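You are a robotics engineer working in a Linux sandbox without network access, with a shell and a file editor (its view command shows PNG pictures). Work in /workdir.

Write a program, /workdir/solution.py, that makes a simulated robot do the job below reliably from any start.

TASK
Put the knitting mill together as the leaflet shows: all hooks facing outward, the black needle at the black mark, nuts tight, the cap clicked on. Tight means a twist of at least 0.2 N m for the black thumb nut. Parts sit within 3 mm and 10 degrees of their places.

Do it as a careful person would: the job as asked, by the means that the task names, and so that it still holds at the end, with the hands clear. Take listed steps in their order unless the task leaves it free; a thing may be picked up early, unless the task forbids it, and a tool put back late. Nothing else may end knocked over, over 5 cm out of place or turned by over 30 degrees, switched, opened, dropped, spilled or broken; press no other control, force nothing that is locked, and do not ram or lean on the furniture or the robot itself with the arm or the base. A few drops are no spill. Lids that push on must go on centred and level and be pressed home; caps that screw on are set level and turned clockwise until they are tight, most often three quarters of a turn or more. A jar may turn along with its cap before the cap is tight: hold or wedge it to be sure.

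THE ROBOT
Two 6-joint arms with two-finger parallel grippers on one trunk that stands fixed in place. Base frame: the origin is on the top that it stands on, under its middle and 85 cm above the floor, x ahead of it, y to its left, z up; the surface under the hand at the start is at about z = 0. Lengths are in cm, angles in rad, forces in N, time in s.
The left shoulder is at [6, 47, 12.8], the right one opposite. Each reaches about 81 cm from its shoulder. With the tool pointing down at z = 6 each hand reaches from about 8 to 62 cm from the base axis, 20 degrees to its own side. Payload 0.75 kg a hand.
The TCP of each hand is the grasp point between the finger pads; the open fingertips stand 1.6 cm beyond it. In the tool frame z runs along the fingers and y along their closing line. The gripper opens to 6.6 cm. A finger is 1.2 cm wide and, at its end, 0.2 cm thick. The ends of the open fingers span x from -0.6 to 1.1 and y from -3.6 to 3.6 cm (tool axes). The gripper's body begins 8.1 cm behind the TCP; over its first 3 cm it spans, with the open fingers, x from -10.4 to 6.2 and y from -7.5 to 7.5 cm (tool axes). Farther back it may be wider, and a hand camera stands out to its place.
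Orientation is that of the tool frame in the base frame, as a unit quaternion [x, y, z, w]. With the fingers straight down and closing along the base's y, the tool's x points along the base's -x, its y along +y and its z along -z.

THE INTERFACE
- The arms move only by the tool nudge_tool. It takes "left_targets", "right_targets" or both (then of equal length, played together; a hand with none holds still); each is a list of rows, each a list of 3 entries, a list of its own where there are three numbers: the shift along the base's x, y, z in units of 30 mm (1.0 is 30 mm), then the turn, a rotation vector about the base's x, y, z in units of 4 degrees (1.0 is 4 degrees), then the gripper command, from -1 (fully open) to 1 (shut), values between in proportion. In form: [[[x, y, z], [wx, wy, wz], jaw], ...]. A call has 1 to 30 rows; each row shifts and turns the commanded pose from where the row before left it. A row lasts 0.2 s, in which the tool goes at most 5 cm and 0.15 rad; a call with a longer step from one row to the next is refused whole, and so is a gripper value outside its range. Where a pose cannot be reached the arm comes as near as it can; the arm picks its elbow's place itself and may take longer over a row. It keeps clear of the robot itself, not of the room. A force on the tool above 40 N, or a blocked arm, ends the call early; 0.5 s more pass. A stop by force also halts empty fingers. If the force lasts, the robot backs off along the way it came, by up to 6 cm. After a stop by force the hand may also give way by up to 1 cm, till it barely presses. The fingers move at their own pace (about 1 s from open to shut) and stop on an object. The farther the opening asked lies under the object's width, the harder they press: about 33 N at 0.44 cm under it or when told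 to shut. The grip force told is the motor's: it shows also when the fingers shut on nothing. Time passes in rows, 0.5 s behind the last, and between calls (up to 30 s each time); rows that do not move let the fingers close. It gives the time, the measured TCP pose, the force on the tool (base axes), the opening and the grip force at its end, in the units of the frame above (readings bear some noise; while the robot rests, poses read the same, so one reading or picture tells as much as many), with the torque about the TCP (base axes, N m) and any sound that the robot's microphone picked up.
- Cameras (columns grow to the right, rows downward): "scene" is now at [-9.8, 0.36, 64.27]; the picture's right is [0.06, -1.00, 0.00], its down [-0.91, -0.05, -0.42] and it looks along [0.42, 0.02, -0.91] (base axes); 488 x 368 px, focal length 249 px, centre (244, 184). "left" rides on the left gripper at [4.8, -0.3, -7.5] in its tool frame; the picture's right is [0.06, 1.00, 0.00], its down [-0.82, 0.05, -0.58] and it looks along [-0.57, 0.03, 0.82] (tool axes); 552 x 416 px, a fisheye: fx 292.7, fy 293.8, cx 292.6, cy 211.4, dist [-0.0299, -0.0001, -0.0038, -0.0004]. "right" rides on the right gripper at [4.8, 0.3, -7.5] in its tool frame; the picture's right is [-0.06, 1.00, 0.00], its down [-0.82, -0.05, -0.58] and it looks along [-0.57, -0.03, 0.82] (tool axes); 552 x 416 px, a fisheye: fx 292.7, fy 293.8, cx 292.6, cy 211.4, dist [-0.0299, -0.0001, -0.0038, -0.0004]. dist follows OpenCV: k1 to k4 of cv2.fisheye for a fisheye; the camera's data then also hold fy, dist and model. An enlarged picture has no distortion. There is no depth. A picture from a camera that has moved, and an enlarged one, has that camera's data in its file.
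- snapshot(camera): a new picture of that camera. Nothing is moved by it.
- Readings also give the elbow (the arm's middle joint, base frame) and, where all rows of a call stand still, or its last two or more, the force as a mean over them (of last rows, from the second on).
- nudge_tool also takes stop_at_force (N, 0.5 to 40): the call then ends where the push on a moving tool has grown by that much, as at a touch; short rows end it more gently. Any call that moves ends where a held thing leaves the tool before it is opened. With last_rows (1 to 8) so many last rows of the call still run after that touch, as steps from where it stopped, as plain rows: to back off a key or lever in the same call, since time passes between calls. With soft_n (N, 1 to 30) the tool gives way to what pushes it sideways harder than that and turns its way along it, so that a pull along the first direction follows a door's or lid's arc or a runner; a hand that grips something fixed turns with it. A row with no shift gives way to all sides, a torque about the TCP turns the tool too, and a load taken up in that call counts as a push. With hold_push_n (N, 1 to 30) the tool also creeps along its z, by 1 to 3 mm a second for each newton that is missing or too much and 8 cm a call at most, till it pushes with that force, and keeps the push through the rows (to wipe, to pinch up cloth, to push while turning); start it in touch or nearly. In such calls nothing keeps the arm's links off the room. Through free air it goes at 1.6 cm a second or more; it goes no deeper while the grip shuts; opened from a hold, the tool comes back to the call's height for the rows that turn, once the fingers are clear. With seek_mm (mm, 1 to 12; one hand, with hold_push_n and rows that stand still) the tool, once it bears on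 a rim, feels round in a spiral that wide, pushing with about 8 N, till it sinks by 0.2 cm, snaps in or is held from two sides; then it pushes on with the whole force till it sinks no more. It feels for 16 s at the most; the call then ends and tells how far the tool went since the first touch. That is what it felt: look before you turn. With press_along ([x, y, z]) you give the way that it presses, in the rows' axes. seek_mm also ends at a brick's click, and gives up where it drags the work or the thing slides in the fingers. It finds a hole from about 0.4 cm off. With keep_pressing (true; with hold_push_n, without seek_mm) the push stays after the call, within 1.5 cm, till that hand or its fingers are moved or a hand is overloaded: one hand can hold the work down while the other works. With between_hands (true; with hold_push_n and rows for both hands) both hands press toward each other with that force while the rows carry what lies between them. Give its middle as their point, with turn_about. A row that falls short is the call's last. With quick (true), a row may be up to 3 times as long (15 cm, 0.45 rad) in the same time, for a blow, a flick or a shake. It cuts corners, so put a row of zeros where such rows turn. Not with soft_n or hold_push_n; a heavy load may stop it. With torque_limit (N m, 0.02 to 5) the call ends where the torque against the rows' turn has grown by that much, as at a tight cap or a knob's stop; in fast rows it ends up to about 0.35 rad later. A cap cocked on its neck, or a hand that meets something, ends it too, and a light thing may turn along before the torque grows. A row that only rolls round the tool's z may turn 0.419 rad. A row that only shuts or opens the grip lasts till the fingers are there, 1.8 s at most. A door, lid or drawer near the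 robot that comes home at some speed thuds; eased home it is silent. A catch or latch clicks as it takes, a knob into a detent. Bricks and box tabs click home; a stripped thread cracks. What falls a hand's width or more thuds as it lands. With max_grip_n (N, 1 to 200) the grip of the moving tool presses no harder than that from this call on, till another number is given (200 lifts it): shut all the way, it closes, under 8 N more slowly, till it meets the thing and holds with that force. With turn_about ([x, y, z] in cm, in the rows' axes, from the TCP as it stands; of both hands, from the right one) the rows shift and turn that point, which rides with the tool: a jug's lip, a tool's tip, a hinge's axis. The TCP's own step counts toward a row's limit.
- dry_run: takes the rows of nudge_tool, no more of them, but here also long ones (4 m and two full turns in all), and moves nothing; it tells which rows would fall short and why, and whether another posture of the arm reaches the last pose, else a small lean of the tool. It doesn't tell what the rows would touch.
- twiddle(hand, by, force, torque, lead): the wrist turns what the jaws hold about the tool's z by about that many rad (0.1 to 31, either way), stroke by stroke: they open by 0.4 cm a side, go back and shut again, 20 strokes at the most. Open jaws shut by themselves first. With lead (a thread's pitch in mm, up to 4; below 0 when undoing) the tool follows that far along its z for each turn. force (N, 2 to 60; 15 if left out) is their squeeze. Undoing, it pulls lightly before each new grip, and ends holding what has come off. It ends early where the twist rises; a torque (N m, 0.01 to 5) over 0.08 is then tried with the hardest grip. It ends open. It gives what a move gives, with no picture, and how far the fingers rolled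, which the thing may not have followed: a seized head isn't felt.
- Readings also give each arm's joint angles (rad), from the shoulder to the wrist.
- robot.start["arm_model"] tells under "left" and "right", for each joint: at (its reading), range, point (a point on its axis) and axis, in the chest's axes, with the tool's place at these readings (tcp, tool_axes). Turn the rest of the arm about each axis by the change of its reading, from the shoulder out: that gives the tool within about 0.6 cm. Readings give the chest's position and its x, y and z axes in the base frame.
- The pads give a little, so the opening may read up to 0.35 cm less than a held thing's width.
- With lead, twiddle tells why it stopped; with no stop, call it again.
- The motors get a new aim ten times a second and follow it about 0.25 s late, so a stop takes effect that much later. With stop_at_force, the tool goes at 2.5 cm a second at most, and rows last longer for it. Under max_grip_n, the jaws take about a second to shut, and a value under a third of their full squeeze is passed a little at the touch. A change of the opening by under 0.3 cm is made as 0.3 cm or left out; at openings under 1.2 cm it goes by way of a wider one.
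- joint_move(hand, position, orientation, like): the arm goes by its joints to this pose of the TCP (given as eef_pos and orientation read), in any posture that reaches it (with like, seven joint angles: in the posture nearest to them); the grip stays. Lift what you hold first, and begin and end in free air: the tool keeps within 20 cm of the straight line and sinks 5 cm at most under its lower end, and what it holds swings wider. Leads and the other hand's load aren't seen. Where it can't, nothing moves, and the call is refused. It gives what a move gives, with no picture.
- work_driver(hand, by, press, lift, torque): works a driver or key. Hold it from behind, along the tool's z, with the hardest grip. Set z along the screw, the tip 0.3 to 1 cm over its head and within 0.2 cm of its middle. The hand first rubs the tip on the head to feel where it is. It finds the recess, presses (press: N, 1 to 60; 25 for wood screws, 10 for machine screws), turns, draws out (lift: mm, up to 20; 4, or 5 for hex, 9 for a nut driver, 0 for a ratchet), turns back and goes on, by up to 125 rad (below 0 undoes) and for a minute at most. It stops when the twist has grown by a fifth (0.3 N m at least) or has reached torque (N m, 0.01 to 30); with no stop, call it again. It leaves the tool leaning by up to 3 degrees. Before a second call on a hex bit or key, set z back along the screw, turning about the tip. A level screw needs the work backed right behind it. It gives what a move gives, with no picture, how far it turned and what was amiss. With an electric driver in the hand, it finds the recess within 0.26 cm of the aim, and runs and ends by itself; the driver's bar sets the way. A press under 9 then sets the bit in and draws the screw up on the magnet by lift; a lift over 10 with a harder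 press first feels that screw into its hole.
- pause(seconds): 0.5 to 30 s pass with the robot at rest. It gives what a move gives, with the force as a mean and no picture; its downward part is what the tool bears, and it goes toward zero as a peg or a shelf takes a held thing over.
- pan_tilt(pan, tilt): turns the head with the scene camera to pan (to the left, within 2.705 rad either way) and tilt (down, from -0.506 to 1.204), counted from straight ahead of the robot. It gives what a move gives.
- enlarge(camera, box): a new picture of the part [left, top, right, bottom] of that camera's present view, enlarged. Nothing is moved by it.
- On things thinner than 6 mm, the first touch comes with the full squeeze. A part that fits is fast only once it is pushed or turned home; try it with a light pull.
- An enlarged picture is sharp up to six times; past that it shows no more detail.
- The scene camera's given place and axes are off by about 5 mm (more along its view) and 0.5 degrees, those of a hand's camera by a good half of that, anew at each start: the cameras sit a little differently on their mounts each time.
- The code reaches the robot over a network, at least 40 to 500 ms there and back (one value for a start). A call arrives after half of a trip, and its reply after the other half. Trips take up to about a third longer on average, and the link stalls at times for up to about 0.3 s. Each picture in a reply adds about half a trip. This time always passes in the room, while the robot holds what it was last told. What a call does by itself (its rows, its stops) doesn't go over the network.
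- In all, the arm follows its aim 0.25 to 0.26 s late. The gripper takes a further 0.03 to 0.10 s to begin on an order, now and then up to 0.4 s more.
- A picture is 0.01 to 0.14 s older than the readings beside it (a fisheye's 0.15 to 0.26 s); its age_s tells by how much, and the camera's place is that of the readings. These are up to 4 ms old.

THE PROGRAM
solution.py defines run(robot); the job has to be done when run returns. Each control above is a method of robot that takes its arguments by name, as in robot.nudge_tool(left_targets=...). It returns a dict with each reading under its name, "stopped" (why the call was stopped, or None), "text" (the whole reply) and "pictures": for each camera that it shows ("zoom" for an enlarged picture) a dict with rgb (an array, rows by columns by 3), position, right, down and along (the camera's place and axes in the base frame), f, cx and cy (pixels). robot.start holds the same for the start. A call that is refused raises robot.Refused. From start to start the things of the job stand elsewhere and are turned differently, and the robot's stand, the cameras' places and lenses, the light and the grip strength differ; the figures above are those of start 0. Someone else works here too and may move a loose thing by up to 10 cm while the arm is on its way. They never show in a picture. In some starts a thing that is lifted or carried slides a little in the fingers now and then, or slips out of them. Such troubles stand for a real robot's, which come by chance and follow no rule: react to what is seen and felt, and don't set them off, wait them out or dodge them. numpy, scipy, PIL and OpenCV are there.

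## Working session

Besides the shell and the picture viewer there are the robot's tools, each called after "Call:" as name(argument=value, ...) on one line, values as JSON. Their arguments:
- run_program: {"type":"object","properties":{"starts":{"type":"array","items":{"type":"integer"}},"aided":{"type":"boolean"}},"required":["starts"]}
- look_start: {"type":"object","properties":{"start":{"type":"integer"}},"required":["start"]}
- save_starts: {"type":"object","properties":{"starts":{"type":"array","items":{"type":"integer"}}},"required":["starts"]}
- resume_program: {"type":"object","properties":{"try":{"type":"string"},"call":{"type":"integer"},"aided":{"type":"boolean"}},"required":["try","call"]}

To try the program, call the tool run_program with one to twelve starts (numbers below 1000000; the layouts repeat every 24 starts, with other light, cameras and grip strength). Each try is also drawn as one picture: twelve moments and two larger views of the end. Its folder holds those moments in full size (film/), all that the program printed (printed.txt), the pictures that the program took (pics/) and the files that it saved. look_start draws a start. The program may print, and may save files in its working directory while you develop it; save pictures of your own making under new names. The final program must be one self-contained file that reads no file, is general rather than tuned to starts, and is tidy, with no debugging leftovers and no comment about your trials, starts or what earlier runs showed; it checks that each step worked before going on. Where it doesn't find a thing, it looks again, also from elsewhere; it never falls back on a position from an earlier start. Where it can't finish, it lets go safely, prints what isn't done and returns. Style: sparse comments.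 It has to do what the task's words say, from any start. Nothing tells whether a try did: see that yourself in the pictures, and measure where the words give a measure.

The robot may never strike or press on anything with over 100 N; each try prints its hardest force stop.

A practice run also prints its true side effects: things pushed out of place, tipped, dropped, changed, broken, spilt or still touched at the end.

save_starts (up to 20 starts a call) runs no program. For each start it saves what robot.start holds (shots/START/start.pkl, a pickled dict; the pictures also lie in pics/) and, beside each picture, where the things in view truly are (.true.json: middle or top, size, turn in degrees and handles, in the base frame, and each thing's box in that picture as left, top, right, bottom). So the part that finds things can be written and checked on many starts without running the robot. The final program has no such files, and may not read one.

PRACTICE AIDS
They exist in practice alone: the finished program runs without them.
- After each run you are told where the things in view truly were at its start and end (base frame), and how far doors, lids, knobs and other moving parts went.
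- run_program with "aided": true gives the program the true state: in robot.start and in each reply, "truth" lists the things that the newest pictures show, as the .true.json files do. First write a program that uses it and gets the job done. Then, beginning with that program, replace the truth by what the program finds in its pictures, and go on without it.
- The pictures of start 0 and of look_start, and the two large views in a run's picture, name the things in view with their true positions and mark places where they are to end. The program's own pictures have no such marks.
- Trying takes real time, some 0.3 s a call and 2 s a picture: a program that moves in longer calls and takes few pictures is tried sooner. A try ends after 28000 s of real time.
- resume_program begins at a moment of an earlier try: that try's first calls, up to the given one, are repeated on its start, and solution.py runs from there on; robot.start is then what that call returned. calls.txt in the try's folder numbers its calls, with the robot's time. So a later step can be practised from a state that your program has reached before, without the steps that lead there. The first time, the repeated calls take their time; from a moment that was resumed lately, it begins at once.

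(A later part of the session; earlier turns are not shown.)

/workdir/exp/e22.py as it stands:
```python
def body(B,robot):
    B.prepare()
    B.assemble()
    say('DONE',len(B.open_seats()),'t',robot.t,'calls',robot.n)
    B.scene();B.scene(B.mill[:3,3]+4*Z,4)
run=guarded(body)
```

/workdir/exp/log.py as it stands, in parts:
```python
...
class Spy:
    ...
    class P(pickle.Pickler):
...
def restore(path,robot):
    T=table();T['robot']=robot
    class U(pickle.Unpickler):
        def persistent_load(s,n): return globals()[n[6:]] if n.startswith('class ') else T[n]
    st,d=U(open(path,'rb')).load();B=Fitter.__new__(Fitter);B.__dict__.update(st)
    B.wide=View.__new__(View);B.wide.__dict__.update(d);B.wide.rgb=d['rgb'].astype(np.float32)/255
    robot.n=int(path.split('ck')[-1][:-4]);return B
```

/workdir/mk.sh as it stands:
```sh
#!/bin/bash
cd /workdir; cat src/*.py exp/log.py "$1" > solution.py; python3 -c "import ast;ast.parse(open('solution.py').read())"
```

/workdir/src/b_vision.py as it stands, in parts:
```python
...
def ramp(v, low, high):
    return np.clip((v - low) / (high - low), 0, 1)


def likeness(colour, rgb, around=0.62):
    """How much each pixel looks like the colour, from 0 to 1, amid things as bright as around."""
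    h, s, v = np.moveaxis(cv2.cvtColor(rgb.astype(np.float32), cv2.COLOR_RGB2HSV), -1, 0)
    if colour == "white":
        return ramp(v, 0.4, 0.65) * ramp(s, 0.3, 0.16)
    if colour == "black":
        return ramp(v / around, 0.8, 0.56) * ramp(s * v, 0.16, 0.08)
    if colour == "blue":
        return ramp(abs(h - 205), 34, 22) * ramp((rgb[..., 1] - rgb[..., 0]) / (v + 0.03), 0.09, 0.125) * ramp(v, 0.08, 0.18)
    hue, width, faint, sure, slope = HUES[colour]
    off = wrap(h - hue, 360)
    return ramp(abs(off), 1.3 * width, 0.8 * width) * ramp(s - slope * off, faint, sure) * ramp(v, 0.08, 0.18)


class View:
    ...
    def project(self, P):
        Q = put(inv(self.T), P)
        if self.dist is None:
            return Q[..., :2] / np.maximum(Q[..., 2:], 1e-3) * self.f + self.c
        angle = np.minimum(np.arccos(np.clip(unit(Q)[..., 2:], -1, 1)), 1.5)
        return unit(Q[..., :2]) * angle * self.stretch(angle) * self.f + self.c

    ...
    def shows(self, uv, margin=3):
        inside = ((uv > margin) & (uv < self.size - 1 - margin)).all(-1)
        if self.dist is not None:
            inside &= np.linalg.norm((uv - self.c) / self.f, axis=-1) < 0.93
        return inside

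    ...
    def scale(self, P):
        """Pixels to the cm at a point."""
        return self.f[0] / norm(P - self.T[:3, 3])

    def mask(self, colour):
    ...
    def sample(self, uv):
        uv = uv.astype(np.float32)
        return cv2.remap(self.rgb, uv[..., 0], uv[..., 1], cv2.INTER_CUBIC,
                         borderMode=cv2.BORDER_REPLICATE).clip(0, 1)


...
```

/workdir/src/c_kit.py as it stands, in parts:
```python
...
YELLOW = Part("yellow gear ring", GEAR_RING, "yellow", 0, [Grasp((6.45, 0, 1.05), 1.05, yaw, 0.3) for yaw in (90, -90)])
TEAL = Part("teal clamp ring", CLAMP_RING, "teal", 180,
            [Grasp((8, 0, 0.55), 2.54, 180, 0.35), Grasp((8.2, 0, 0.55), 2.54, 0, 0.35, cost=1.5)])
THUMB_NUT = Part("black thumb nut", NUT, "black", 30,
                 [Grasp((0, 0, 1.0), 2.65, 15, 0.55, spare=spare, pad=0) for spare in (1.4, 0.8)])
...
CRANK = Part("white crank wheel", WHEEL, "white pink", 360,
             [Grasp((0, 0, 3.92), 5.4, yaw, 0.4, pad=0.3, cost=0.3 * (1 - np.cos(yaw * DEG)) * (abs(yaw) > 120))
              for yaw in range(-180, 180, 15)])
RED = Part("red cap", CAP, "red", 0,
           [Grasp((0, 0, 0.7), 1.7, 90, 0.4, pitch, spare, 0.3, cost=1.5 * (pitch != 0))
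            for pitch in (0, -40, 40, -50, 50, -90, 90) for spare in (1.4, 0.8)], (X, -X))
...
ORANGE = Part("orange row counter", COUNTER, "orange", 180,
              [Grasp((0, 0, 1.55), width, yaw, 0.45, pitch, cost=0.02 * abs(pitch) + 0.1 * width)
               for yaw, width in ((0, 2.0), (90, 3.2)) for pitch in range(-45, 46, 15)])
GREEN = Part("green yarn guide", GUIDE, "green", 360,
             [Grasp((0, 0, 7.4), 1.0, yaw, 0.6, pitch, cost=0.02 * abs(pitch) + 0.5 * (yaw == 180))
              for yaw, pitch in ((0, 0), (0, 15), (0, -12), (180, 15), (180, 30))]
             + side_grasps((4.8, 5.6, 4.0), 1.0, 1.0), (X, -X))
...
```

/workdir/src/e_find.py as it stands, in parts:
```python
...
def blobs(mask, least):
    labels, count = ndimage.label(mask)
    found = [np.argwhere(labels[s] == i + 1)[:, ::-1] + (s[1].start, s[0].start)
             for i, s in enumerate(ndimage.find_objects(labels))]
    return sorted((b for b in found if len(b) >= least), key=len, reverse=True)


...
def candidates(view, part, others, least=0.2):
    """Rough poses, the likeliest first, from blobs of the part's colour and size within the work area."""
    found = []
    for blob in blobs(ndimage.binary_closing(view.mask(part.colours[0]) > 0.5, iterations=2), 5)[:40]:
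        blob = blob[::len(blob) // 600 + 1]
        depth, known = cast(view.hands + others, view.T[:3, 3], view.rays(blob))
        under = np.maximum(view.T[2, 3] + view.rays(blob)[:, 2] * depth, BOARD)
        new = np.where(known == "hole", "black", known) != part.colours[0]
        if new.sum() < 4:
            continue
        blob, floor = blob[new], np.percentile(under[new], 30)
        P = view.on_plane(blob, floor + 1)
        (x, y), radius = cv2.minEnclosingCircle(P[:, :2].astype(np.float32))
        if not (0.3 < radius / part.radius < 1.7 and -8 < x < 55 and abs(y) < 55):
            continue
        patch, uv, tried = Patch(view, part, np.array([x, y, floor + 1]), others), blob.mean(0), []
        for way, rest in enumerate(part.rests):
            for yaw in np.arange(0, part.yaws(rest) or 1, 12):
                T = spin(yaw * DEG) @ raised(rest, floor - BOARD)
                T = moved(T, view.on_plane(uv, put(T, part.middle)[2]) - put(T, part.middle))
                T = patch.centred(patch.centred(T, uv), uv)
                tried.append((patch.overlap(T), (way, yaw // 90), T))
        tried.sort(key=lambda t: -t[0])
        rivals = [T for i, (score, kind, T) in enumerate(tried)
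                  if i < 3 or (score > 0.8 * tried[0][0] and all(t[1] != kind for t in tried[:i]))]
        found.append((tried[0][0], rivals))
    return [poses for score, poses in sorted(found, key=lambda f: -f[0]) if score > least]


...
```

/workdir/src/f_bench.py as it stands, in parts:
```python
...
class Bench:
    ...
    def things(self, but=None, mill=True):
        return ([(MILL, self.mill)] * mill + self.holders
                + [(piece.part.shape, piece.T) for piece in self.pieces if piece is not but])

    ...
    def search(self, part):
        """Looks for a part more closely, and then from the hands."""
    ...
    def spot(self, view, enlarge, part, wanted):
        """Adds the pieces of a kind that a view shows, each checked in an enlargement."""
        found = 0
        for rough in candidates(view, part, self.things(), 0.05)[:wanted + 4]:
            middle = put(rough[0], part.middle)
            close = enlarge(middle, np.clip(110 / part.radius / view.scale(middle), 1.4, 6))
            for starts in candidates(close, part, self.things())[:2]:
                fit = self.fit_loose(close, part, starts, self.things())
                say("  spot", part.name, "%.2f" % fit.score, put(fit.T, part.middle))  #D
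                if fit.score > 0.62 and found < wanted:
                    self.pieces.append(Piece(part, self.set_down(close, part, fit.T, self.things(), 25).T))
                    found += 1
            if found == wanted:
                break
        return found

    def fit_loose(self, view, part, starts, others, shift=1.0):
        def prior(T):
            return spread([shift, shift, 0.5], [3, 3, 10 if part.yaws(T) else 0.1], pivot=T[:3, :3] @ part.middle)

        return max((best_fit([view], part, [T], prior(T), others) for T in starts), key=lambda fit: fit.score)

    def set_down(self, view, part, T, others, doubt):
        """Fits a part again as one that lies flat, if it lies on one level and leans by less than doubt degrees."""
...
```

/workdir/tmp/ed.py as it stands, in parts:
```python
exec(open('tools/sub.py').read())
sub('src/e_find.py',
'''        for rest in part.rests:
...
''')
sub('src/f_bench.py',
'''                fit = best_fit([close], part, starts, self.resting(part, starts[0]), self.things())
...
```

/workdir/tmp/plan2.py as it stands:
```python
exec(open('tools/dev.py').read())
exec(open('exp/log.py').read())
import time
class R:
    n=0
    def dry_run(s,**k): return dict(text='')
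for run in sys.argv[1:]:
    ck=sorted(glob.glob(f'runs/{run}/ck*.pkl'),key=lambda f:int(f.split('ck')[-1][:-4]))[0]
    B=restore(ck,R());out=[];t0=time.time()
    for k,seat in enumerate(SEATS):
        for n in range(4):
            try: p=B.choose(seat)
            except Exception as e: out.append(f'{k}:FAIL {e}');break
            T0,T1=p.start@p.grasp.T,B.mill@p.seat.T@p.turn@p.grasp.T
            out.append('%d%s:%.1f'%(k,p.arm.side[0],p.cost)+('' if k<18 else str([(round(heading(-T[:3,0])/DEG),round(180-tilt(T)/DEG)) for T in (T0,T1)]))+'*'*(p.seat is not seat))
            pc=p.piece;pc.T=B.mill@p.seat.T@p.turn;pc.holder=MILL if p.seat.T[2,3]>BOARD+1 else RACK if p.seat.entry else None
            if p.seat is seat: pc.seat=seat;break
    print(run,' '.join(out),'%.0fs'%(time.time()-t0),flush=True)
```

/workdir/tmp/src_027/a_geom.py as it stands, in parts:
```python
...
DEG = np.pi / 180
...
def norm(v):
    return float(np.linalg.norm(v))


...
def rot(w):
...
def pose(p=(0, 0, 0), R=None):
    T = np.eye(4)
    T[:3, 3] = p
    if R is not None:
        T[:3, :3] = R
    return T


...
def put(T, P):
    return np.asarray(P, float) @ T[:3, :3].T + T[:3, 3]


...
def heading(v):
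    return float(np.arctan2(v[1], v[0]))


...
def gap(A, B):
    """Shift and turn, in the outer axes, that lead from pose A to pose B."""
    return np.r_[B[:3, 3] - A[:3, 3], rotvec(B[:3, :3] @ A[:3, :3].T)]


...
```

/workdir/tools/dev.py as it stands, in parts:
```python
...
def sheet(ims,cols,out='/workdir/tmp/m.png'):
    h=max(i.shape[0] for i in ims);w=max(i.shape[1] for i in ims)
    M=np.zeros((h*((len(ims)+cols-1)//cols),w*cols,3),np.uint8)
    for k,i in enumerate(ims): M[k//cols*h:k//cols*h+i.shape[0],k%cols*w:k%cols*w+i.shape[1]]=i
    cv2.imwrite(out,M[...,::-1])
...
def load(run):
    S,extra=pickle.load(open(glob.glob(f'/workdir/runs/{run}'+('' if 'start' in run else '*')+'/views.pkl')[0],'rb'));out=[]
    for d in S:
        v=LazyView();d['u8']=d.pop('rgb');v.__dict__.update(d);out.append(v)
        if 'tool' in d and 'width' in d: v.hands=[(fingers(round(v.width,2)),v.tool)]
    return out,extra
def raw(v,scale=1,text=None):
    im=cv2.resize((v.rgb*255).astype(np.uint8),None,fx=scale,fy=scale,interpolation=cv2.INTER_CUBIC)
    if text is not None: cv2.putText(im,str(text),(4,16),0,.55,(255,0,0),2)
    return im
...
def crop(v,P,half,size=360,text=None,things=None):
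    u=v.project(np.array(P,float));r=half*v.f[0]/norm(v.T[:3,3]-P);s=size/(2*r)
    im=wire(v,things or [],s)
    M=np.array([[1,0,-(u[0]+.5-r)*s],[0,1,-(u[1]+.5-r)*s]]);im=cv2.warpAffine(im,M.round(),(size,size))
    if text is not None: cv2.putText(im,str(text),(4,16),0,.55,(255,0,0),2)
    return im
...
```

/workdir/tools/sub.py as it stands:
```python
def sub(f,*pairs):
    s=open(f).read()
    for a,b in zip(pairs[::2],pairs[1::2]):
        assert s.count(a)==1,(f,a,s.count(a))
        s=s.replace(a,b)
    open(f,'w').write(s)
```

View /workdir/tmp/m.png

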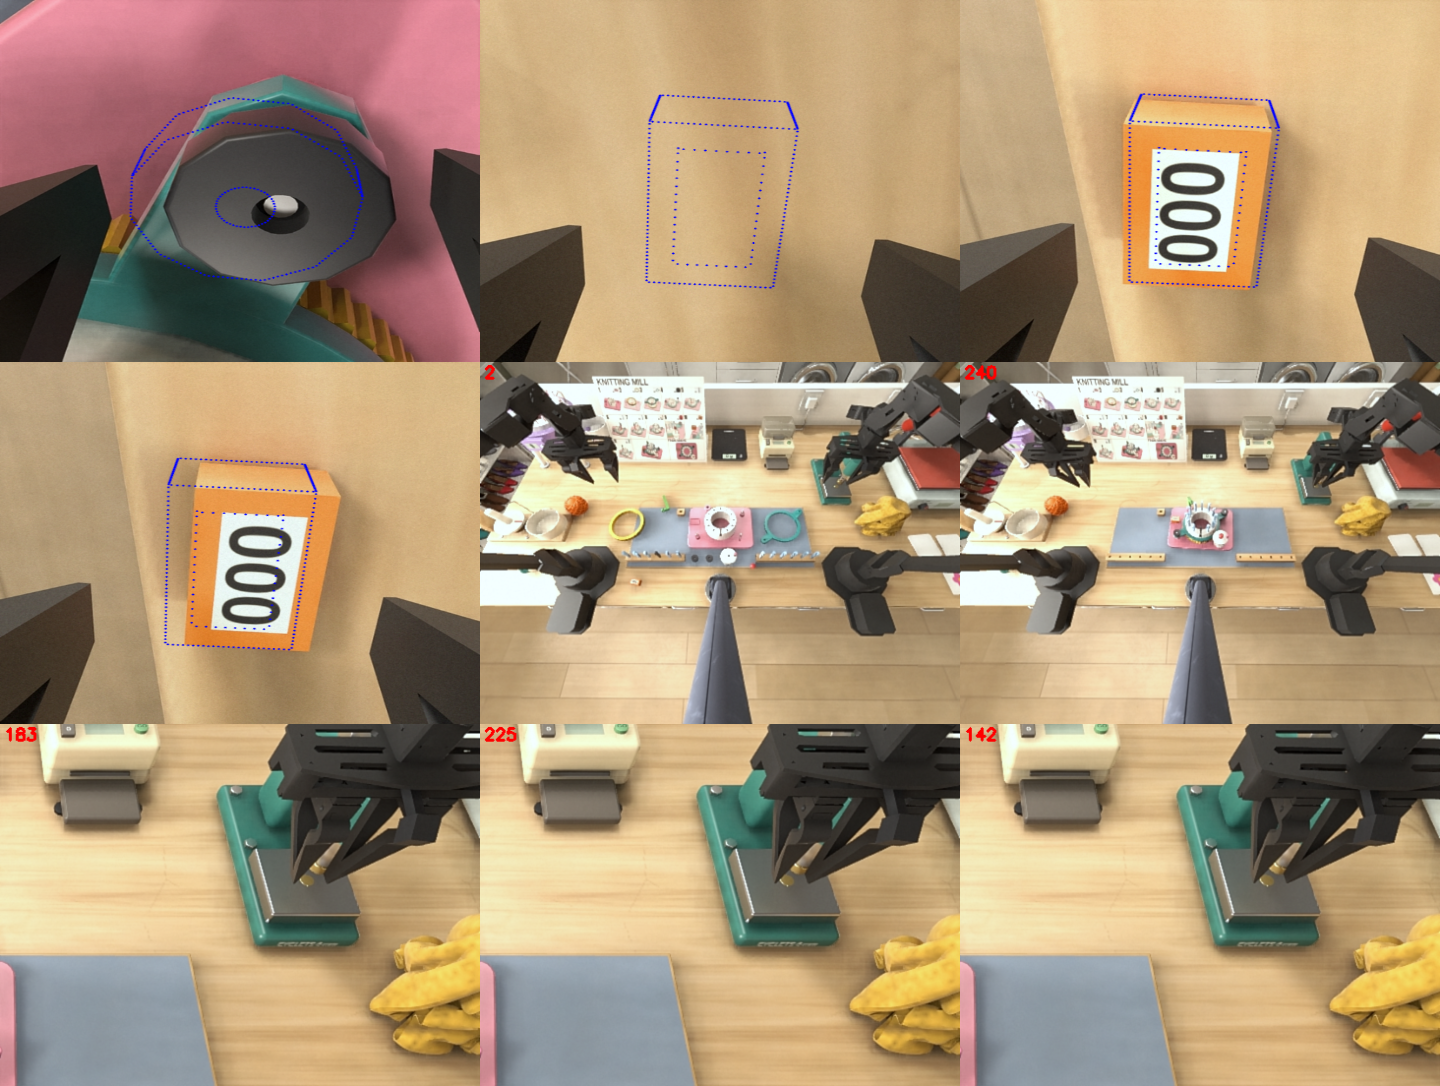

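```bash
cd /workdir && cat > tmp/a.py <<'E'
exec(open('tools/dev.py').read())
import re
def hsv(v,P):
    rgb=v.sample(v.project(P)[None])[0];h=cv2.cvtColor(rgb[None].astype(np.float32),cv2.COLOR_RGB2HSV)[0]
    return '%3.0f %.2f %.2f'%tuple(np.median(h,0)),rgb
rim=np.array([(x,y,2.2) for x in np.arange(-1.4,1.41,.2) for y in (-.8,.8)])
ring=np.array([(3.6*np.cos(a),3*np.sin(a),0) for a in np.arange(0,6.28,.2)])
for run in sorted(glob.glob('runs/02[457]_start*')):
    run=run[5:];V,ex=load(run);out=''
    log=open(f'runs/{run}/log.txt').read()
    m=re.search(r'\[(\d+) orange row counter\]\n  inspect 0\.[3-9]',log)
    if m:
        v=V[int(m[1])];T=v.T0
        a,rgb=hsv(v,put(T,rim));out+='hand %s (%.2f) | %s'%(a,likeness('orange',rgb[None]).mean(),hsv(v,put(T,ring))[0])
    m=re.search(r'\[(\d+) scene\]\n(?:  spot.*\n)*?  spot orange row counter 0\.(?:[7-9]|6[3-9])\d* \[(.*)\]',log)
    if m:
        v=V[int(m[1])];P=np.array([float(x) for x in m[2].split()])
        best=max((pose(P-1.1*Z,rot(Z*a))for a in np.arange(0,3.14,.1)),key=lambda T:likeness('orange',v.sample(v.project(put(T,rim))[None])).mean())
        a,rgb=hsv(v,put(best,rim));out+='   scene %s (%.2f) | %s  at %s'%(a,likeness('orange',rgb[None]).mean(),hsv(v,put(best,ring))[0],P[:2])
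    print(run.ljust(12),out)
E
python3 tmp/a.py
```

```text
024_start0      scene  26 0.78 0.88 (1.00) |  34 0.41 0.70  at [-0.21 26.79]
024_start10  
024_start12     scene  27 0.73 0.95 (0.98) |  34 0.38 0.84  at [ 0.9  25.01]
024_start14     scene  25 0.79 0.95 (1.00) |  33 0.41 0.80  at [ 1.68 11.16]
024_start19     scene  27 0.78 0.95 (1.00) |  34 0.39 0.82  at [ 0.33 24.06]
024_start2      scene  25 0.80 0.83 (1.00) |  33 0.43 0.67  at [ 3.59 25.33]
025_start0   hand  25 0.76 0.92 (1.00) |  35 0.39 0.72   scene  26 0.78 0.89 (1.00) |  34 0.41 0.70  at [-0.21 26.78]
025_start10  hand  26 0.79 0.68 (1.00) |  34 0.39 0.59   scene  26 0.78 0.91 (1.00) |  34 0.39 0.79  at [ 1.71 19.65]
025_start14  hand  26 0.84 0.85 (1.00) |  33 0.42 0.72   scene  25 0.79 0.95 (1.00) |  33 0.41 0.80  at [ 1.68 11.16]
025_start2   hand  25 0.82 0.77 (1.00) |  34 0.42 0.63   scene  25 0.80 0.83 (1.00) |  33 0.43 0.67  at [ 3.59 25.33]
027_start1   hand  25 0.80 0.74 (1.00) |  33 0.41 0.62   scene  25 0.78 0.75 (1.00) |  35 0.39 0.63  at [-0.06 19.79]
027_start3   hand  26 0.74 0.78 (0.94) |  34 0.38 0.67   scene  27 0.79 0.91 (1.00) |  34 0.39 0.78  at [ 3.03 12.64]
027_start4      scene  25 0.80 0.83 (1.00) |  33 0.41 0.67  at [ 2.51 35.3 ]
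027_start5   hand  25 0.78 0.79 (1.00) |  34 0.40 0.65   scene  25 0.79 0.84 (1.00) |  33 0.41 0.69  at [ 1.94 28.93]
027_start6   hand  31 0.71 0.94 (0.39) |  35 0.37 0.88   scene 352 0.34 0.83 (0.00) | 352 0.34 0.83  at [ 3.64 28.95]
027_start7   
027_start8   hand  26 0.82 0.72 (1.00) |  34 0.42 0.62   scene  25 0.81 0.69 (1.00) |  32 0.43 0.53  at [ 3.43 29.97]
027_start9   hand  26 0.81 0.74 (1.00) |  34 0.40 0.72   scene  26 0.78 0.98 (1.00) |  34 0.40 0.81  at [ 0.85 34.51]
```

```bash
cd /workdir && cat > tmp/a.py <<'E'
exec(open('tools/dev.py').read())
V,ex=load('027_start6');ims=[]
P=np.array([3.6,29.2,1.1])
L=[i for i,v in enumerate(V[:143]) if v.tag=='scene' and v.shows(v.project(P),15)]
print(L)
for i in [2]+[i for i in L if V[i].f[0]>400][-2:]+[L[-1]]:
    v=V[i];ims.append(crop(v,P,5,size=300,text=i))
    u=v.project(P);r=int(2.2*v.scale(P));x,y=u.astype(int);a=v.rgb[y-r:y+r,x-r:x+r];h=cv2.cvtColor(a,cv2.COLOR_RGB2HSV).reshape(-1,3)
    o=np.argsort(-h[:,1]);print(i,v.f[0],[h[o[int(q*len(o))]] for q in (.01,.03,.06,.1,.15,.3,.6)])
sheet(ims,4)
E
python3 tmp/a.py
```

```text
[0, 2, 3, 42, 52, 123, 124, 129, 130]
2 188.7 [array([26.842,  0.61 ,  0.733], dtype=float32), array([29.174,  0.502,  0.851], dtype=float32), array([29.703,  0.483,  0.82 ], dtype=float32), array([29.174,  0.472,  0.906], dtype=float32), array([30.309,  0.451,  0.843], dtype=float32), array([31.613,  0.408,  0.894], dtype=float32), array([30.   ,  0.355,  0.906], dtype=float32)]
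129 657.7 [array([25.106,  0.855,  0.647], dtype=float32), array([22.689,  0.815,  0.573], dtype=float32), array([27.097,  0.771,  0.788], dtype=float32), array([27.722,  0.669,  0.925], dtype=float32), array([28.442,  0.658,  0.918], dtype=float32), array([28.125,  0.566,  0.886], dtype=float32), array([33.243,  0.389,  0.745], dtype=float32)]
130 1000.9 [array([25.658,  0.844,  0.706], dtype=float32), array([23.   ,  0.811,  0.58 ], dtype=float32), array([23.208,  0.797,  0.522], dtype=float32), array([29.822,  0.695,  0.953], dtype=float32), array([29.818,  0.676,  0.957], dtype=float32), array([29.189,  0.609,  0.953], dtype=float32), array([32.308,  0.396,  0.773], dtype=float32)]
130 1000.9 [array([25.658,  0.844,  0.706], dtype=float32), array([23.   ,  0.811,  0.58 ], dtype=float32), array([23.208,  0.797,  0.522], dtype=float32), array([29.822,  0.695,  0.953], dtype=float32), array([29.818,  0.676,  0.957], dtype=float32), array([29.189,  0.609,  0.953], dtype=float32), array([32.308,  0.396,  0.773], dtype=float32)]
```

View /workdir/tmp/m.png

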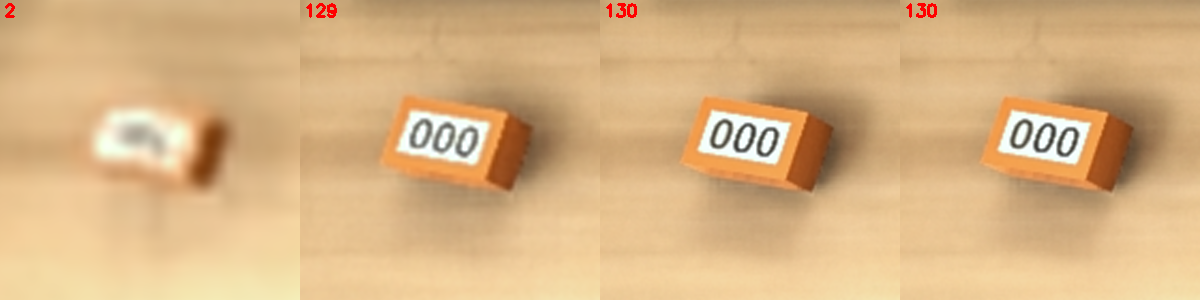

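```bash
cd /workdir && python3 - <<'E'
exec(open('tools/sub.py').read())
sub('src/b_vision.py',
'''    return ramp(abs(off), 1.3 * width, 0.8 * width) * ramp(s - slope * off, faint, sure) * ramp(v, 0.08, 0.18)
''','''    s = s - slope * off * ramp(v, 0.95, 0.82)  # the hue of overexposed pixels tells little
    return ramp(abs(off), 1.3 * width, 0.8 * width) * ramp(s, faint, sure) * ramp(v, 0.08, 0.18)
''')
E
cat > tmp/a.py <<'E'
exec(open('tools/dev.py').read())
exec(open('exp/log.py').read())
class R: n=0
V,ex=load('027_start6')
B=restore('runs/027_start6/ck644.pkl',R())
for i in list(range(118,143))+list(range(160,185))+[226]:
    v=V[i]
    if v.shows(v.project(np.array([3.6,29.2,1.1]) if i<143 else np.array([-1.8,20.6,1.1])),20):
        for starts in candidates(v,ORANGE,B.things())[:1]:
            fit=B.fit_loose(v,ORANGE,starts,B.things());f=B.set_down(v,ORANGE,fit.T,B.things(),25)
            print(i,int(v.f[0]),'%.2f %.2f'%(fit.score,f.score),f.T[:3,3],round(heading(f.T[:3,0])/DEG))
print('yellow')
for run in sorted(glob.glob('runs/02[57]_start*')):
    run=run[5:];V,ex=load(run)
    ck=sorted(glob.glob(f'runs/{run}/ck*.pkl'),key=lambda f:int(f.split('ck')[-1][:-4]))[0];B=restore(ck,R())
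    pc=[p for p in B.pieces if p.part is YELLOW][0];B.pieces.remove(pc);out=[]
    for v in V[2:30]:
        if v.tag in('scene','yellow gear ring') and v.shows(v.project(pc.middle),100):
            for starts in candidates(v,YELLOW,B.things())[:1]:
                fit=B.fit_loose(v,YELLOW,starts,B.things());out.append('%.2f/%.1f'%(fit.score,norm(gap(pc.T,fit.T)[:3])))
    print(run,out)
E
python3 tmp/a.py
```

```text
123 657 0.79 0.78 [ 3.78 28.97 -0.01] 81
124 1000 0.86 0.81 [ 3.77 28.97 -0.01] 81
129 657 0.79 0.78 [ 3.77 28.96 -0.  ] 81
130 1000 0.86 0.81 [ 3.78 28.97 -0.01] 81
184 914 0.62 0.62 [-1.84 20.27 -0.02] 82
226 909 0.65 0.64 [-1.93 20.32 -0.02] 82
yellow
025_start0 ['0.89/0.3', '0.82/0.0']
025_start10 ['0.68/1.0', '0.85/0.0']
025_start14 ['0.87/0.4', '0.86/0.0']
025_start2 ['0.83/0.3', '0.86/0.0']
027_start1 ['0.90/0.9', '0.84/1.0']
027_start3 ['0.89/0.3', '0.85/0.0']
027_start4 ['0.87/0.5', '0.85/0.0']
027_start5 ['0.89/0.3', '0.85/0.0']
027_start6 ['0.50/1.2', '0.30/1.7']
027_start7 ['0.87/0.1', '0.84/0.1', '0.83/5.9']
027_start8 ['0.88/0.1', '0.83/0.1']
027_start9 ['0.84/0.3', '0.85/0.0']
```

```bash
cd /workdir && grep -n "yellow" runs/027_start6/log.txt | head -8 | cut -c1-130; grep -A1 "yellow gear ring\]" runs/027_start6/log.txt | head; cat > tmp/a.py <<'E'
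exec(open('tools/dev.py').read())
V,ex=load('027_start6');ims=[]
L=[i for i,v in enumerate(V) if v.tag=='yellow gear ring'][:1]
P=put(V[L[0]].T0,YELLOW.middle)
L=[i for i,v in enumerate(V[:14]) if v.tag=='scene' and v.shows(v.project(P),100) and v.f[0]>400][:1]+L+[184]
for i in L:
    v=V[i];ims.append(cv2.resize(raw(v,1,i),(460,346)))
for i in L:
    v=V[i];m=v.mask('yellow' if i!=184 else 'orange');ims.append(cv2.resize((np.dstack([m]*3)*255).astype(np.uint8),(460,346)))
sheet(ims,3)
E
python3 tmp/a.py
```

```text
11:  spot yellow gear ring 0.79 [26.46 36.51  1.35]
24:yellow gear ring [256.2 368.7   0.8  -5.3  -0.7   0.1]
62:== 0 yellow gear ring left cost 0.34 t 125.3 call 50  yaw/lean [(-30, 5), (-130, 0)]
63:   [27 yellow gear ring]
77:   [29 yellow gear ring]
621:  review yellow gear ring 0.36 0.34 [-0.3 -0.3 -0.1  0.1 -0.4  0.1]
692:  review yellow gear ring 0.37 0.35 [-0.2 -0.3 -0.1  0.1 -0.3  0. ]
834:  review yellow gear ring 0.37 0.31 [-0.2 -0.5 -0.1  0.2 -0.3  0.2]
   [27 yellow gear ring]
  inspect 0.81 0.51 0.99 [-3.1 -1.6  5.1 -0.5  0.4  0. ]
--
   [29 yellow gear ring]
  check 0.74 0.44 0.91 [-0.3  1.2  4.2 -0.2 -0.7 -0.5]
```

View /workdir/tmp/m.png

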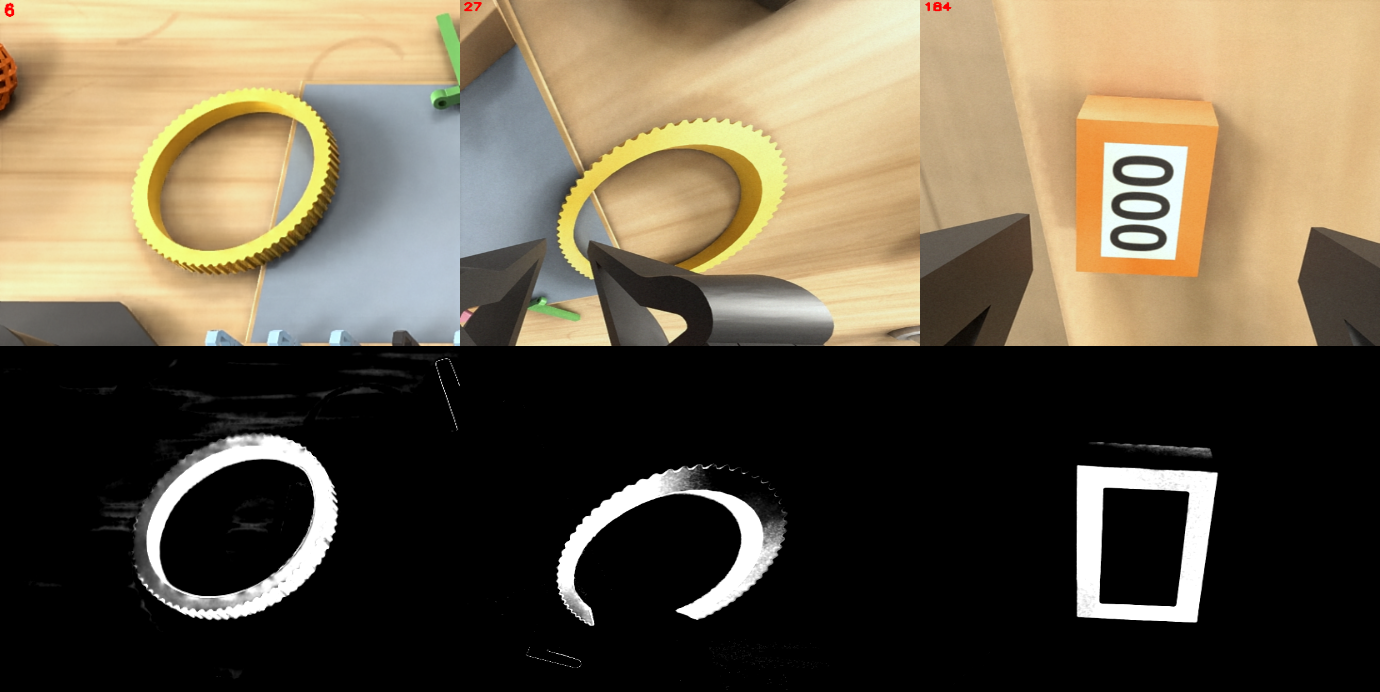

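```bash
cd /workdir && python3 - <<'E'
exec(open('tools/sub.py').read())
sub('src/b_vision.py',
'''    s = s - slope * off * ramp(v, 0.95, 0.82)  # the hue of overexposed pixels tells little
''','''    s = s - slope * off * (ramp(v, 0.95, 0.82) if colour == "orange" else 1)  # overexposed orange turns yellowish
''')
E
./mk.sh exp/e22.py; timeout 570 python3 tmp/plan2.py 027_start1 027_start4 027_start6 027_start8 027_start9 2>&1 | cut -c1-330
```

```text
027_start1 0l:0.5 1r:0.5 2r:0.5 3l:0.1 4l:0.7 5r:0.6 6r:0.5 7r:0.5 8r:0.7 9r:0.8 10r:1.0 11l:0.9 12l:0.7 13l:0.6 14l:0.5 15l:0.6 16r:0.4 17r:0.3 18l:0.6[(-176, 2), (-90, 0)] 19l:4.2[(59, 29), (35, 60)]* 19l:1.8[(-55, 15), (35, 15)] 17s
027_start4 0l:0.2 1r:0.6 2r:0.7 3l:0.0 4l:0.7 5r:0.7 6r:0.5 7r:0.6 8r:0.7 9r:0.9 10r:1.1 11l:0.8 12l:0.6 13l:0.5 14l:0.4 15l:0.6 16r:0.5 17r:0.4 18l:0.5[(-25, 2), (-90, 0)] 19l:3.3[(94, 40), (35, 50)]* 19l:1.7[(-55, 15), (35, 15)] 17s
027_start6 0l:0.4 1r:0.6 2r:0.6 3l:0.0 4l:0.7 5r:0.6 6r:0.5 7r:0.6 8r:0.7 9r:0.9 10r:1.1 11l:0.9 12l:0.7 13l:0.5 14l:0.5 15l:0.6 16r:0.4 17r:0.2 18:FAIL 'R' object has no attribute 'enlarge' 19l:2.2[(20, 42), (125, 40)] 13s
027_start8 0l:0.4 1r:0.6 2r:0.8 3:FAIL 'R' object has no attribute 'enlarge' 4l:0.7 5r:0.6 6r:0.5 7r:0.6 8r:0.7 9r:0.9 10r:1.1 11l:0.9 12l:0.7 13l:0.6 14l:0.5 15l:0.6 16r:0.4 17r:0.3 18l:0.4[(-86, 3), (-90, 0)] 19l:3.5[(-147, 39), (35, 50)]* 19l:1.9[(-55, 15), (35, 15)] 17s
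027_start9 0l:0.3 1r:0.6 2r:0.7 3l:0.0 4l:0.6 5r:0.7 6r:0.5 7r:0.6 8r:0.7 9r:0.9 10r:1.1 11l:0.8 12l:0.6 13l:0.5 14l:0.4 15l:0.5 16r:0.5 17r:0.3 18l:0.3[(-119, 0), (-90, 0)] 19l:4.0[(28, 30), (35, 60)]* 19l:1.6[(-55, 15), (35, 15)] 15s
```

```bash
cd /workdir && grep -n "nut\|^#" runs/027_start8/log.txt | grep -v "\[[0-9]* black\|review" | head -24 | cut -c1-120; cat > tmp/a.py <<'E'
exec(open('tools/dev.py').read())
import re
V,ex=load('027_start8');ims=[]
log=open('runs/027_start8/log.txt').read()
ims.append(crop(V[2],np.array([12,5,1.]),16,size=400,text=2))
ms=list(re.finditer(r'\[(\d+) scene\]\n(?:  spot.*\n)*?  spot black thumb nut (0\.\d*) \[(.*)\]',log))
for m in ms[:7]:
    P=np.array([float(x) for x in m[3].split()]);ims.append(crop(V[int(m[1])],P,4,size=400,text=m[1]+' '+m[2]))
sheet(ims,4)
E
python3 tmp/a.py
```

```text
21:  spot black thumb nut 0.88 [12.25  8.65  1.53]
22:  spot black thumb nut 0.18 [12.11 12.82  1.65]
24:  spot black thumb nut 0.41 [12.26  8.65  1.49]
25:  spot black thumb nut 0.25 [16.22 15.35  1.6 ]
27:  spot black thumb nut 0.28 [30.72 12.81  1.56]
28:  spot black thumb nut 0.30 [22.39 17.53  1.64]
31:  spot black thumb nut 0.17 [-2.47 52.42  1.59]
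33:  spot black thumb nut 0.20 [ 43.93 -46.36   1.69]
34:  spot black thumb nut 0.21 [ 51.05 -53.43   1.64]
41:black thumb nut [110.9  91.6   9.   -0.1  -0.   29.6]
72:# ck seat 0 call 54
92:# ck seat 1 call 74
116:# ck seat 2 call 100
117:== 2 black thumb nut right cost 0.80 t 184.3 call 101  yaw/lean [(75, 0), (75, 0)]
177:# ck seat 3 call 193
180:  spot black thumb nut 0.24 [16.22 15.36  1.6 ]
181:  spot black thumb nut 0.15 [12.28 12.53  1.66]
183:  spot black thumb nut 0.26 [30.55 12.7   1.57]
184:  spot black thumb nut 0.31 [22.4  17.54  1.63]
186:  spot black thumb nut 0.66 [27.32 -6.44  5.75]
187:  spot black thumb nut 0.28 [30.58 12.72  1.61]
188:== 3 black thumb nut right cost 4.47 t 338.9 call 197  yaw/lean [(106, 0), (74, 0)]
191:!! the black thumb nut is not where it was t 348.5 call 199 [[], []]
192:# ck seat 3 call 199
```

View /workdir/tmp/m.png

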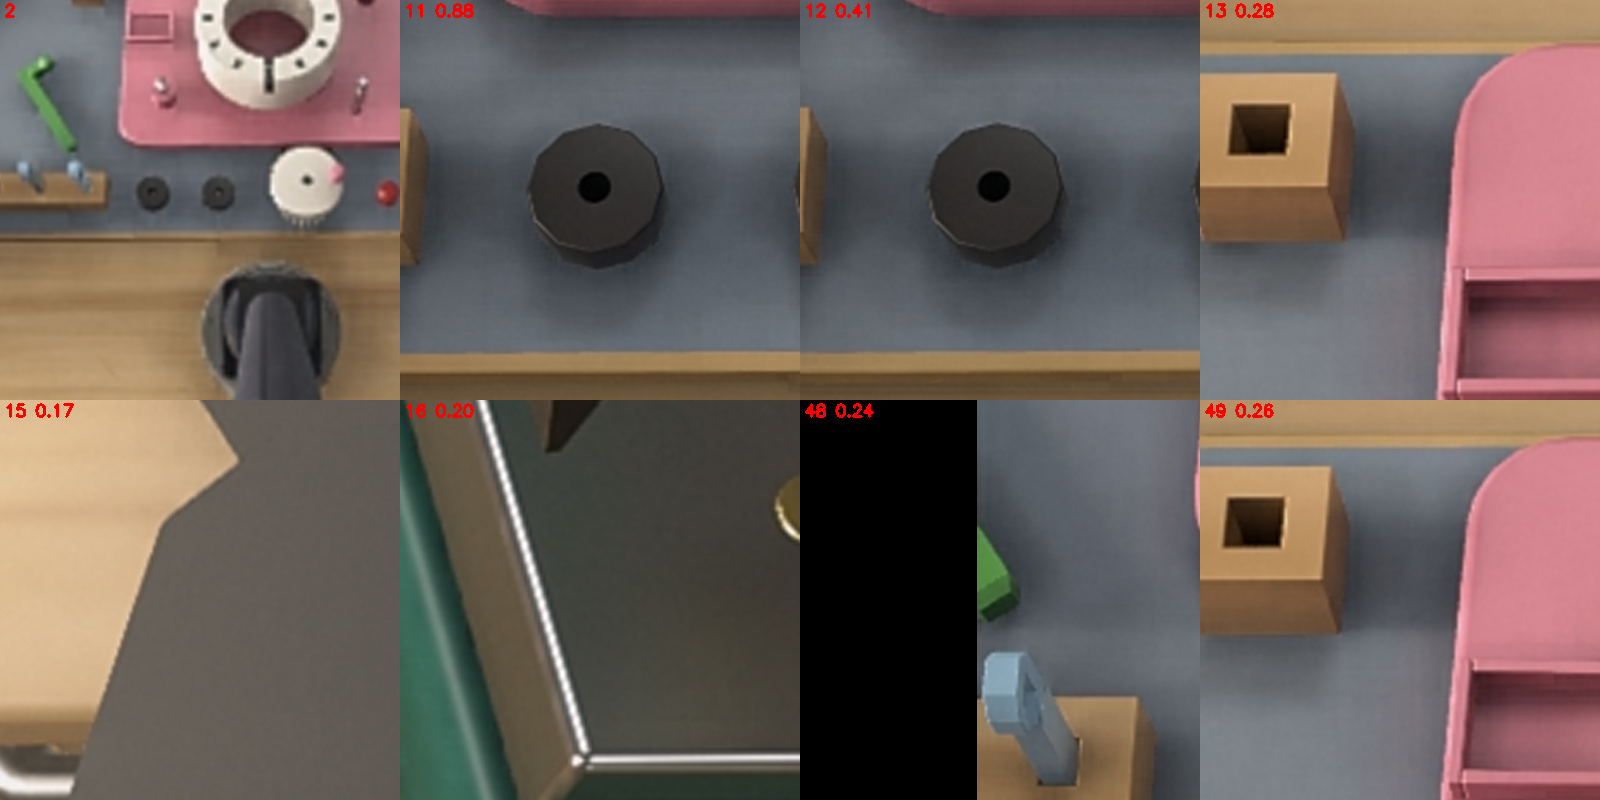

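```bash
cd /workdir && cat > tmp/a.py <<'E'
exec(open('tools/dev.py').read())
V,ex=load('027_start8');ims=[]
for i in (2,47,50):
    v=V[i];P=np.array([16,2,1.]) if i!=50 else np.array([27.3,-6.4,5.7]);h=16 if i==2 else 10
    ims.append(crop(v,P,h,size=440,text=i))
for i in (2,47,50):
    v=V[i];P=np.array([16,2,1.]) if i!=50 else np.array([27.3,-6.4,5.7]);h=16 if i==2 else 10
    m=v.mask('black');v.rgb=np.dstack([m]*3).astype(np.float32);ims.append(crop(v,P,h,size=440,text=i))
sheet(ims,3)
E
python3 tmp/a.py
```

```text
(no output)
```

View /workdir/tmp/m.png

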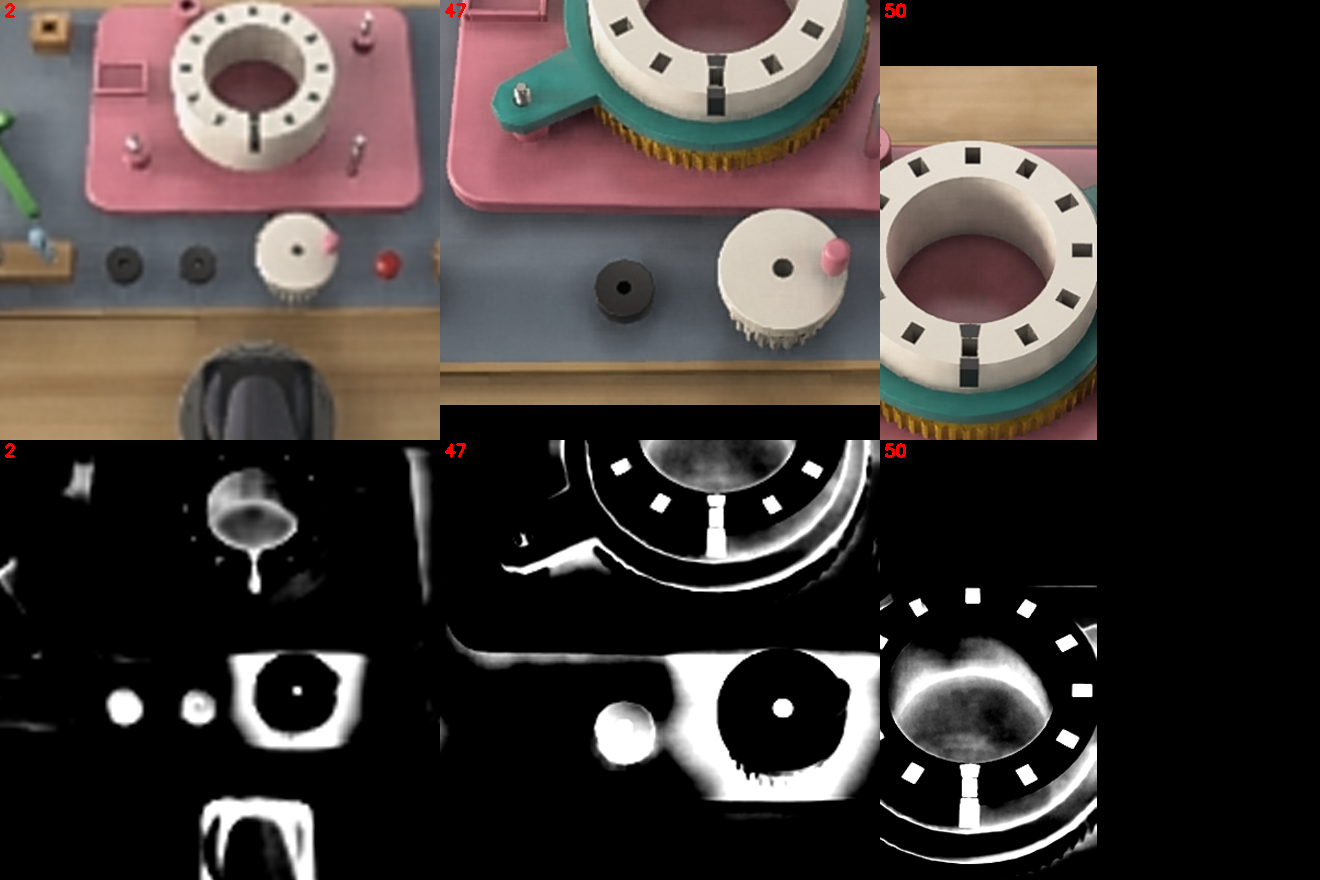

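```bash
cd /workdir && python3 - <<'E'
exec(open('tools/sub.py').read())
sub('src/e_find.py',
'''    found = []
    for blob in blobs(ndimage.binary_closing(view.mask(part.colours[0]) > 0.5, iterations=2), 5)[:40]:
''','''    found, places, mask = [], [], view.mask(part.colours[0])
    for blob in blobs(ndimage.binary_closing(mask > 0.5, iterations=2), 5)[:40] + blobs(mask > 0.7, 8)[:20]:
''',
'''        if not (0.3 < radius / part.radius < 1.7 and -8 < x < 55 and abs(y) < 55):
            continue
''','''        if (not (0.3 < radius / part.radius < 1.7 and -8 < x < 55 and abs(y) < 55)
                or any(np.hypot(x - u, y - v) < 0.7 * r for u, v, r in places)):
            continue
        places.append((x, y, radius))
''')
sub('src/f_bench.py',
'''                if fit.score > 0.62 and found < wanted:
''','''                if fit.score > 0.62 and found < wanted and close.shows(close.project(put(fit.T, part.corners))).mean() > 0.7:
''')
E
cat > tmp/a.py <<'E'
exec(open('tools/dev.py').read())
exec(open('exp/log.py').read())
class R: n=0
for run in sorted(glob.glob('runs/02[57]_start*')):
    run=run[5:];V,ex=load(run)
    ck=sorted(glob.glob(f'runs/{run}/ck*.pkl'),key=lambda f:int(f.split('ck')[-1][:-4]))[0];B=restore(ck,R())
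    out=[];pcs=B.pieces
    for part in (YELLOW,TEAL,CRANK,RED,ORANGE,GREEN,THUMB_NUT):
        B.pieces=[p for p in pcs if p.part is not part]
        C=candidates(V[2],part,B.things(),0.05)
        out.append(part.name[:3]+':'+','.join(str(next((i for i,c in enumerate(C) if norm((put(c[0],part.middle)-p.middle)[:2])<2),'-')) for p in pcs if p.part is part)+'/%d'%len(C))
        if run=='027_start8' and part is THUMB_NUT: print([c[0][:2,3] for c in C[:4]])
    print(run,' '.join(out))
E
python3 tmp/a.py
```

```text
025_start0 yel:0/1 tea:0/2 whi:0/1 red:0/1 ora:0/1 gre:0/4 bla:0,1/8
025_start10 yel:0/1 tea:0/1 whi:0/1 red:0/1 ora:/0 gre:0/1 bla:0,1/8
025_start14 yel:0/1 tea:0/2 whi:0/1 red:0/1 ora:0/1 gre:0/1 bla:0,1/12
025_start2 yel:0/1 tea:0/1 whi:0/2 red:0/1 ora:0/1 gre:0/3 bla:0,1/8
027_start1 yel:0/1 tea:0/2 whi:0/1 red:0/1 ora:0/1 gre:0/2 bla:0,1/6
027_start3 yel:0/1 tea:0/1 whi:0/2 red:0/1 ora:0/1 gre:0/4 bla:0,1/4
027_start4 yel:0/1 tea:0/2 whi:0/1 red:0/1 ora:0/1 gre:0/4 bla:0,1/10
027_start5 yel:0/1 tea:0/2 whi:0/1 red:0/1 ora:0/1 gre:0/4 bla:0,1/8
027_start6 yel:0/5 tea:0/1 whi:0/3 red:0/1 ora:/1 gre:0/3 bla:0,1/7
027_start7 yel:0/1 tea:0/1 whi:0/1 red:0/1 ora:/1 gre:0/4 bla:0,1/5
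[array([12.11,  8.62]), array([12.05,  3.48]), array([ 39.02, -46.16]), array([30.94, 12.96])]
027_start8 yel:0/1 tea:0/2 whi:0/1 red:0/1 ora:0/1 gre:0/5 bla:0/10
027_start9 yel:0/1 tea:0/1 whi:0/1 red:0/1 ora:0/1 gre:0/2 bla:0,1/7
```

```bash
cd /workdir && ./mk.sh exp/e22.py
```

```text
(no output)
```

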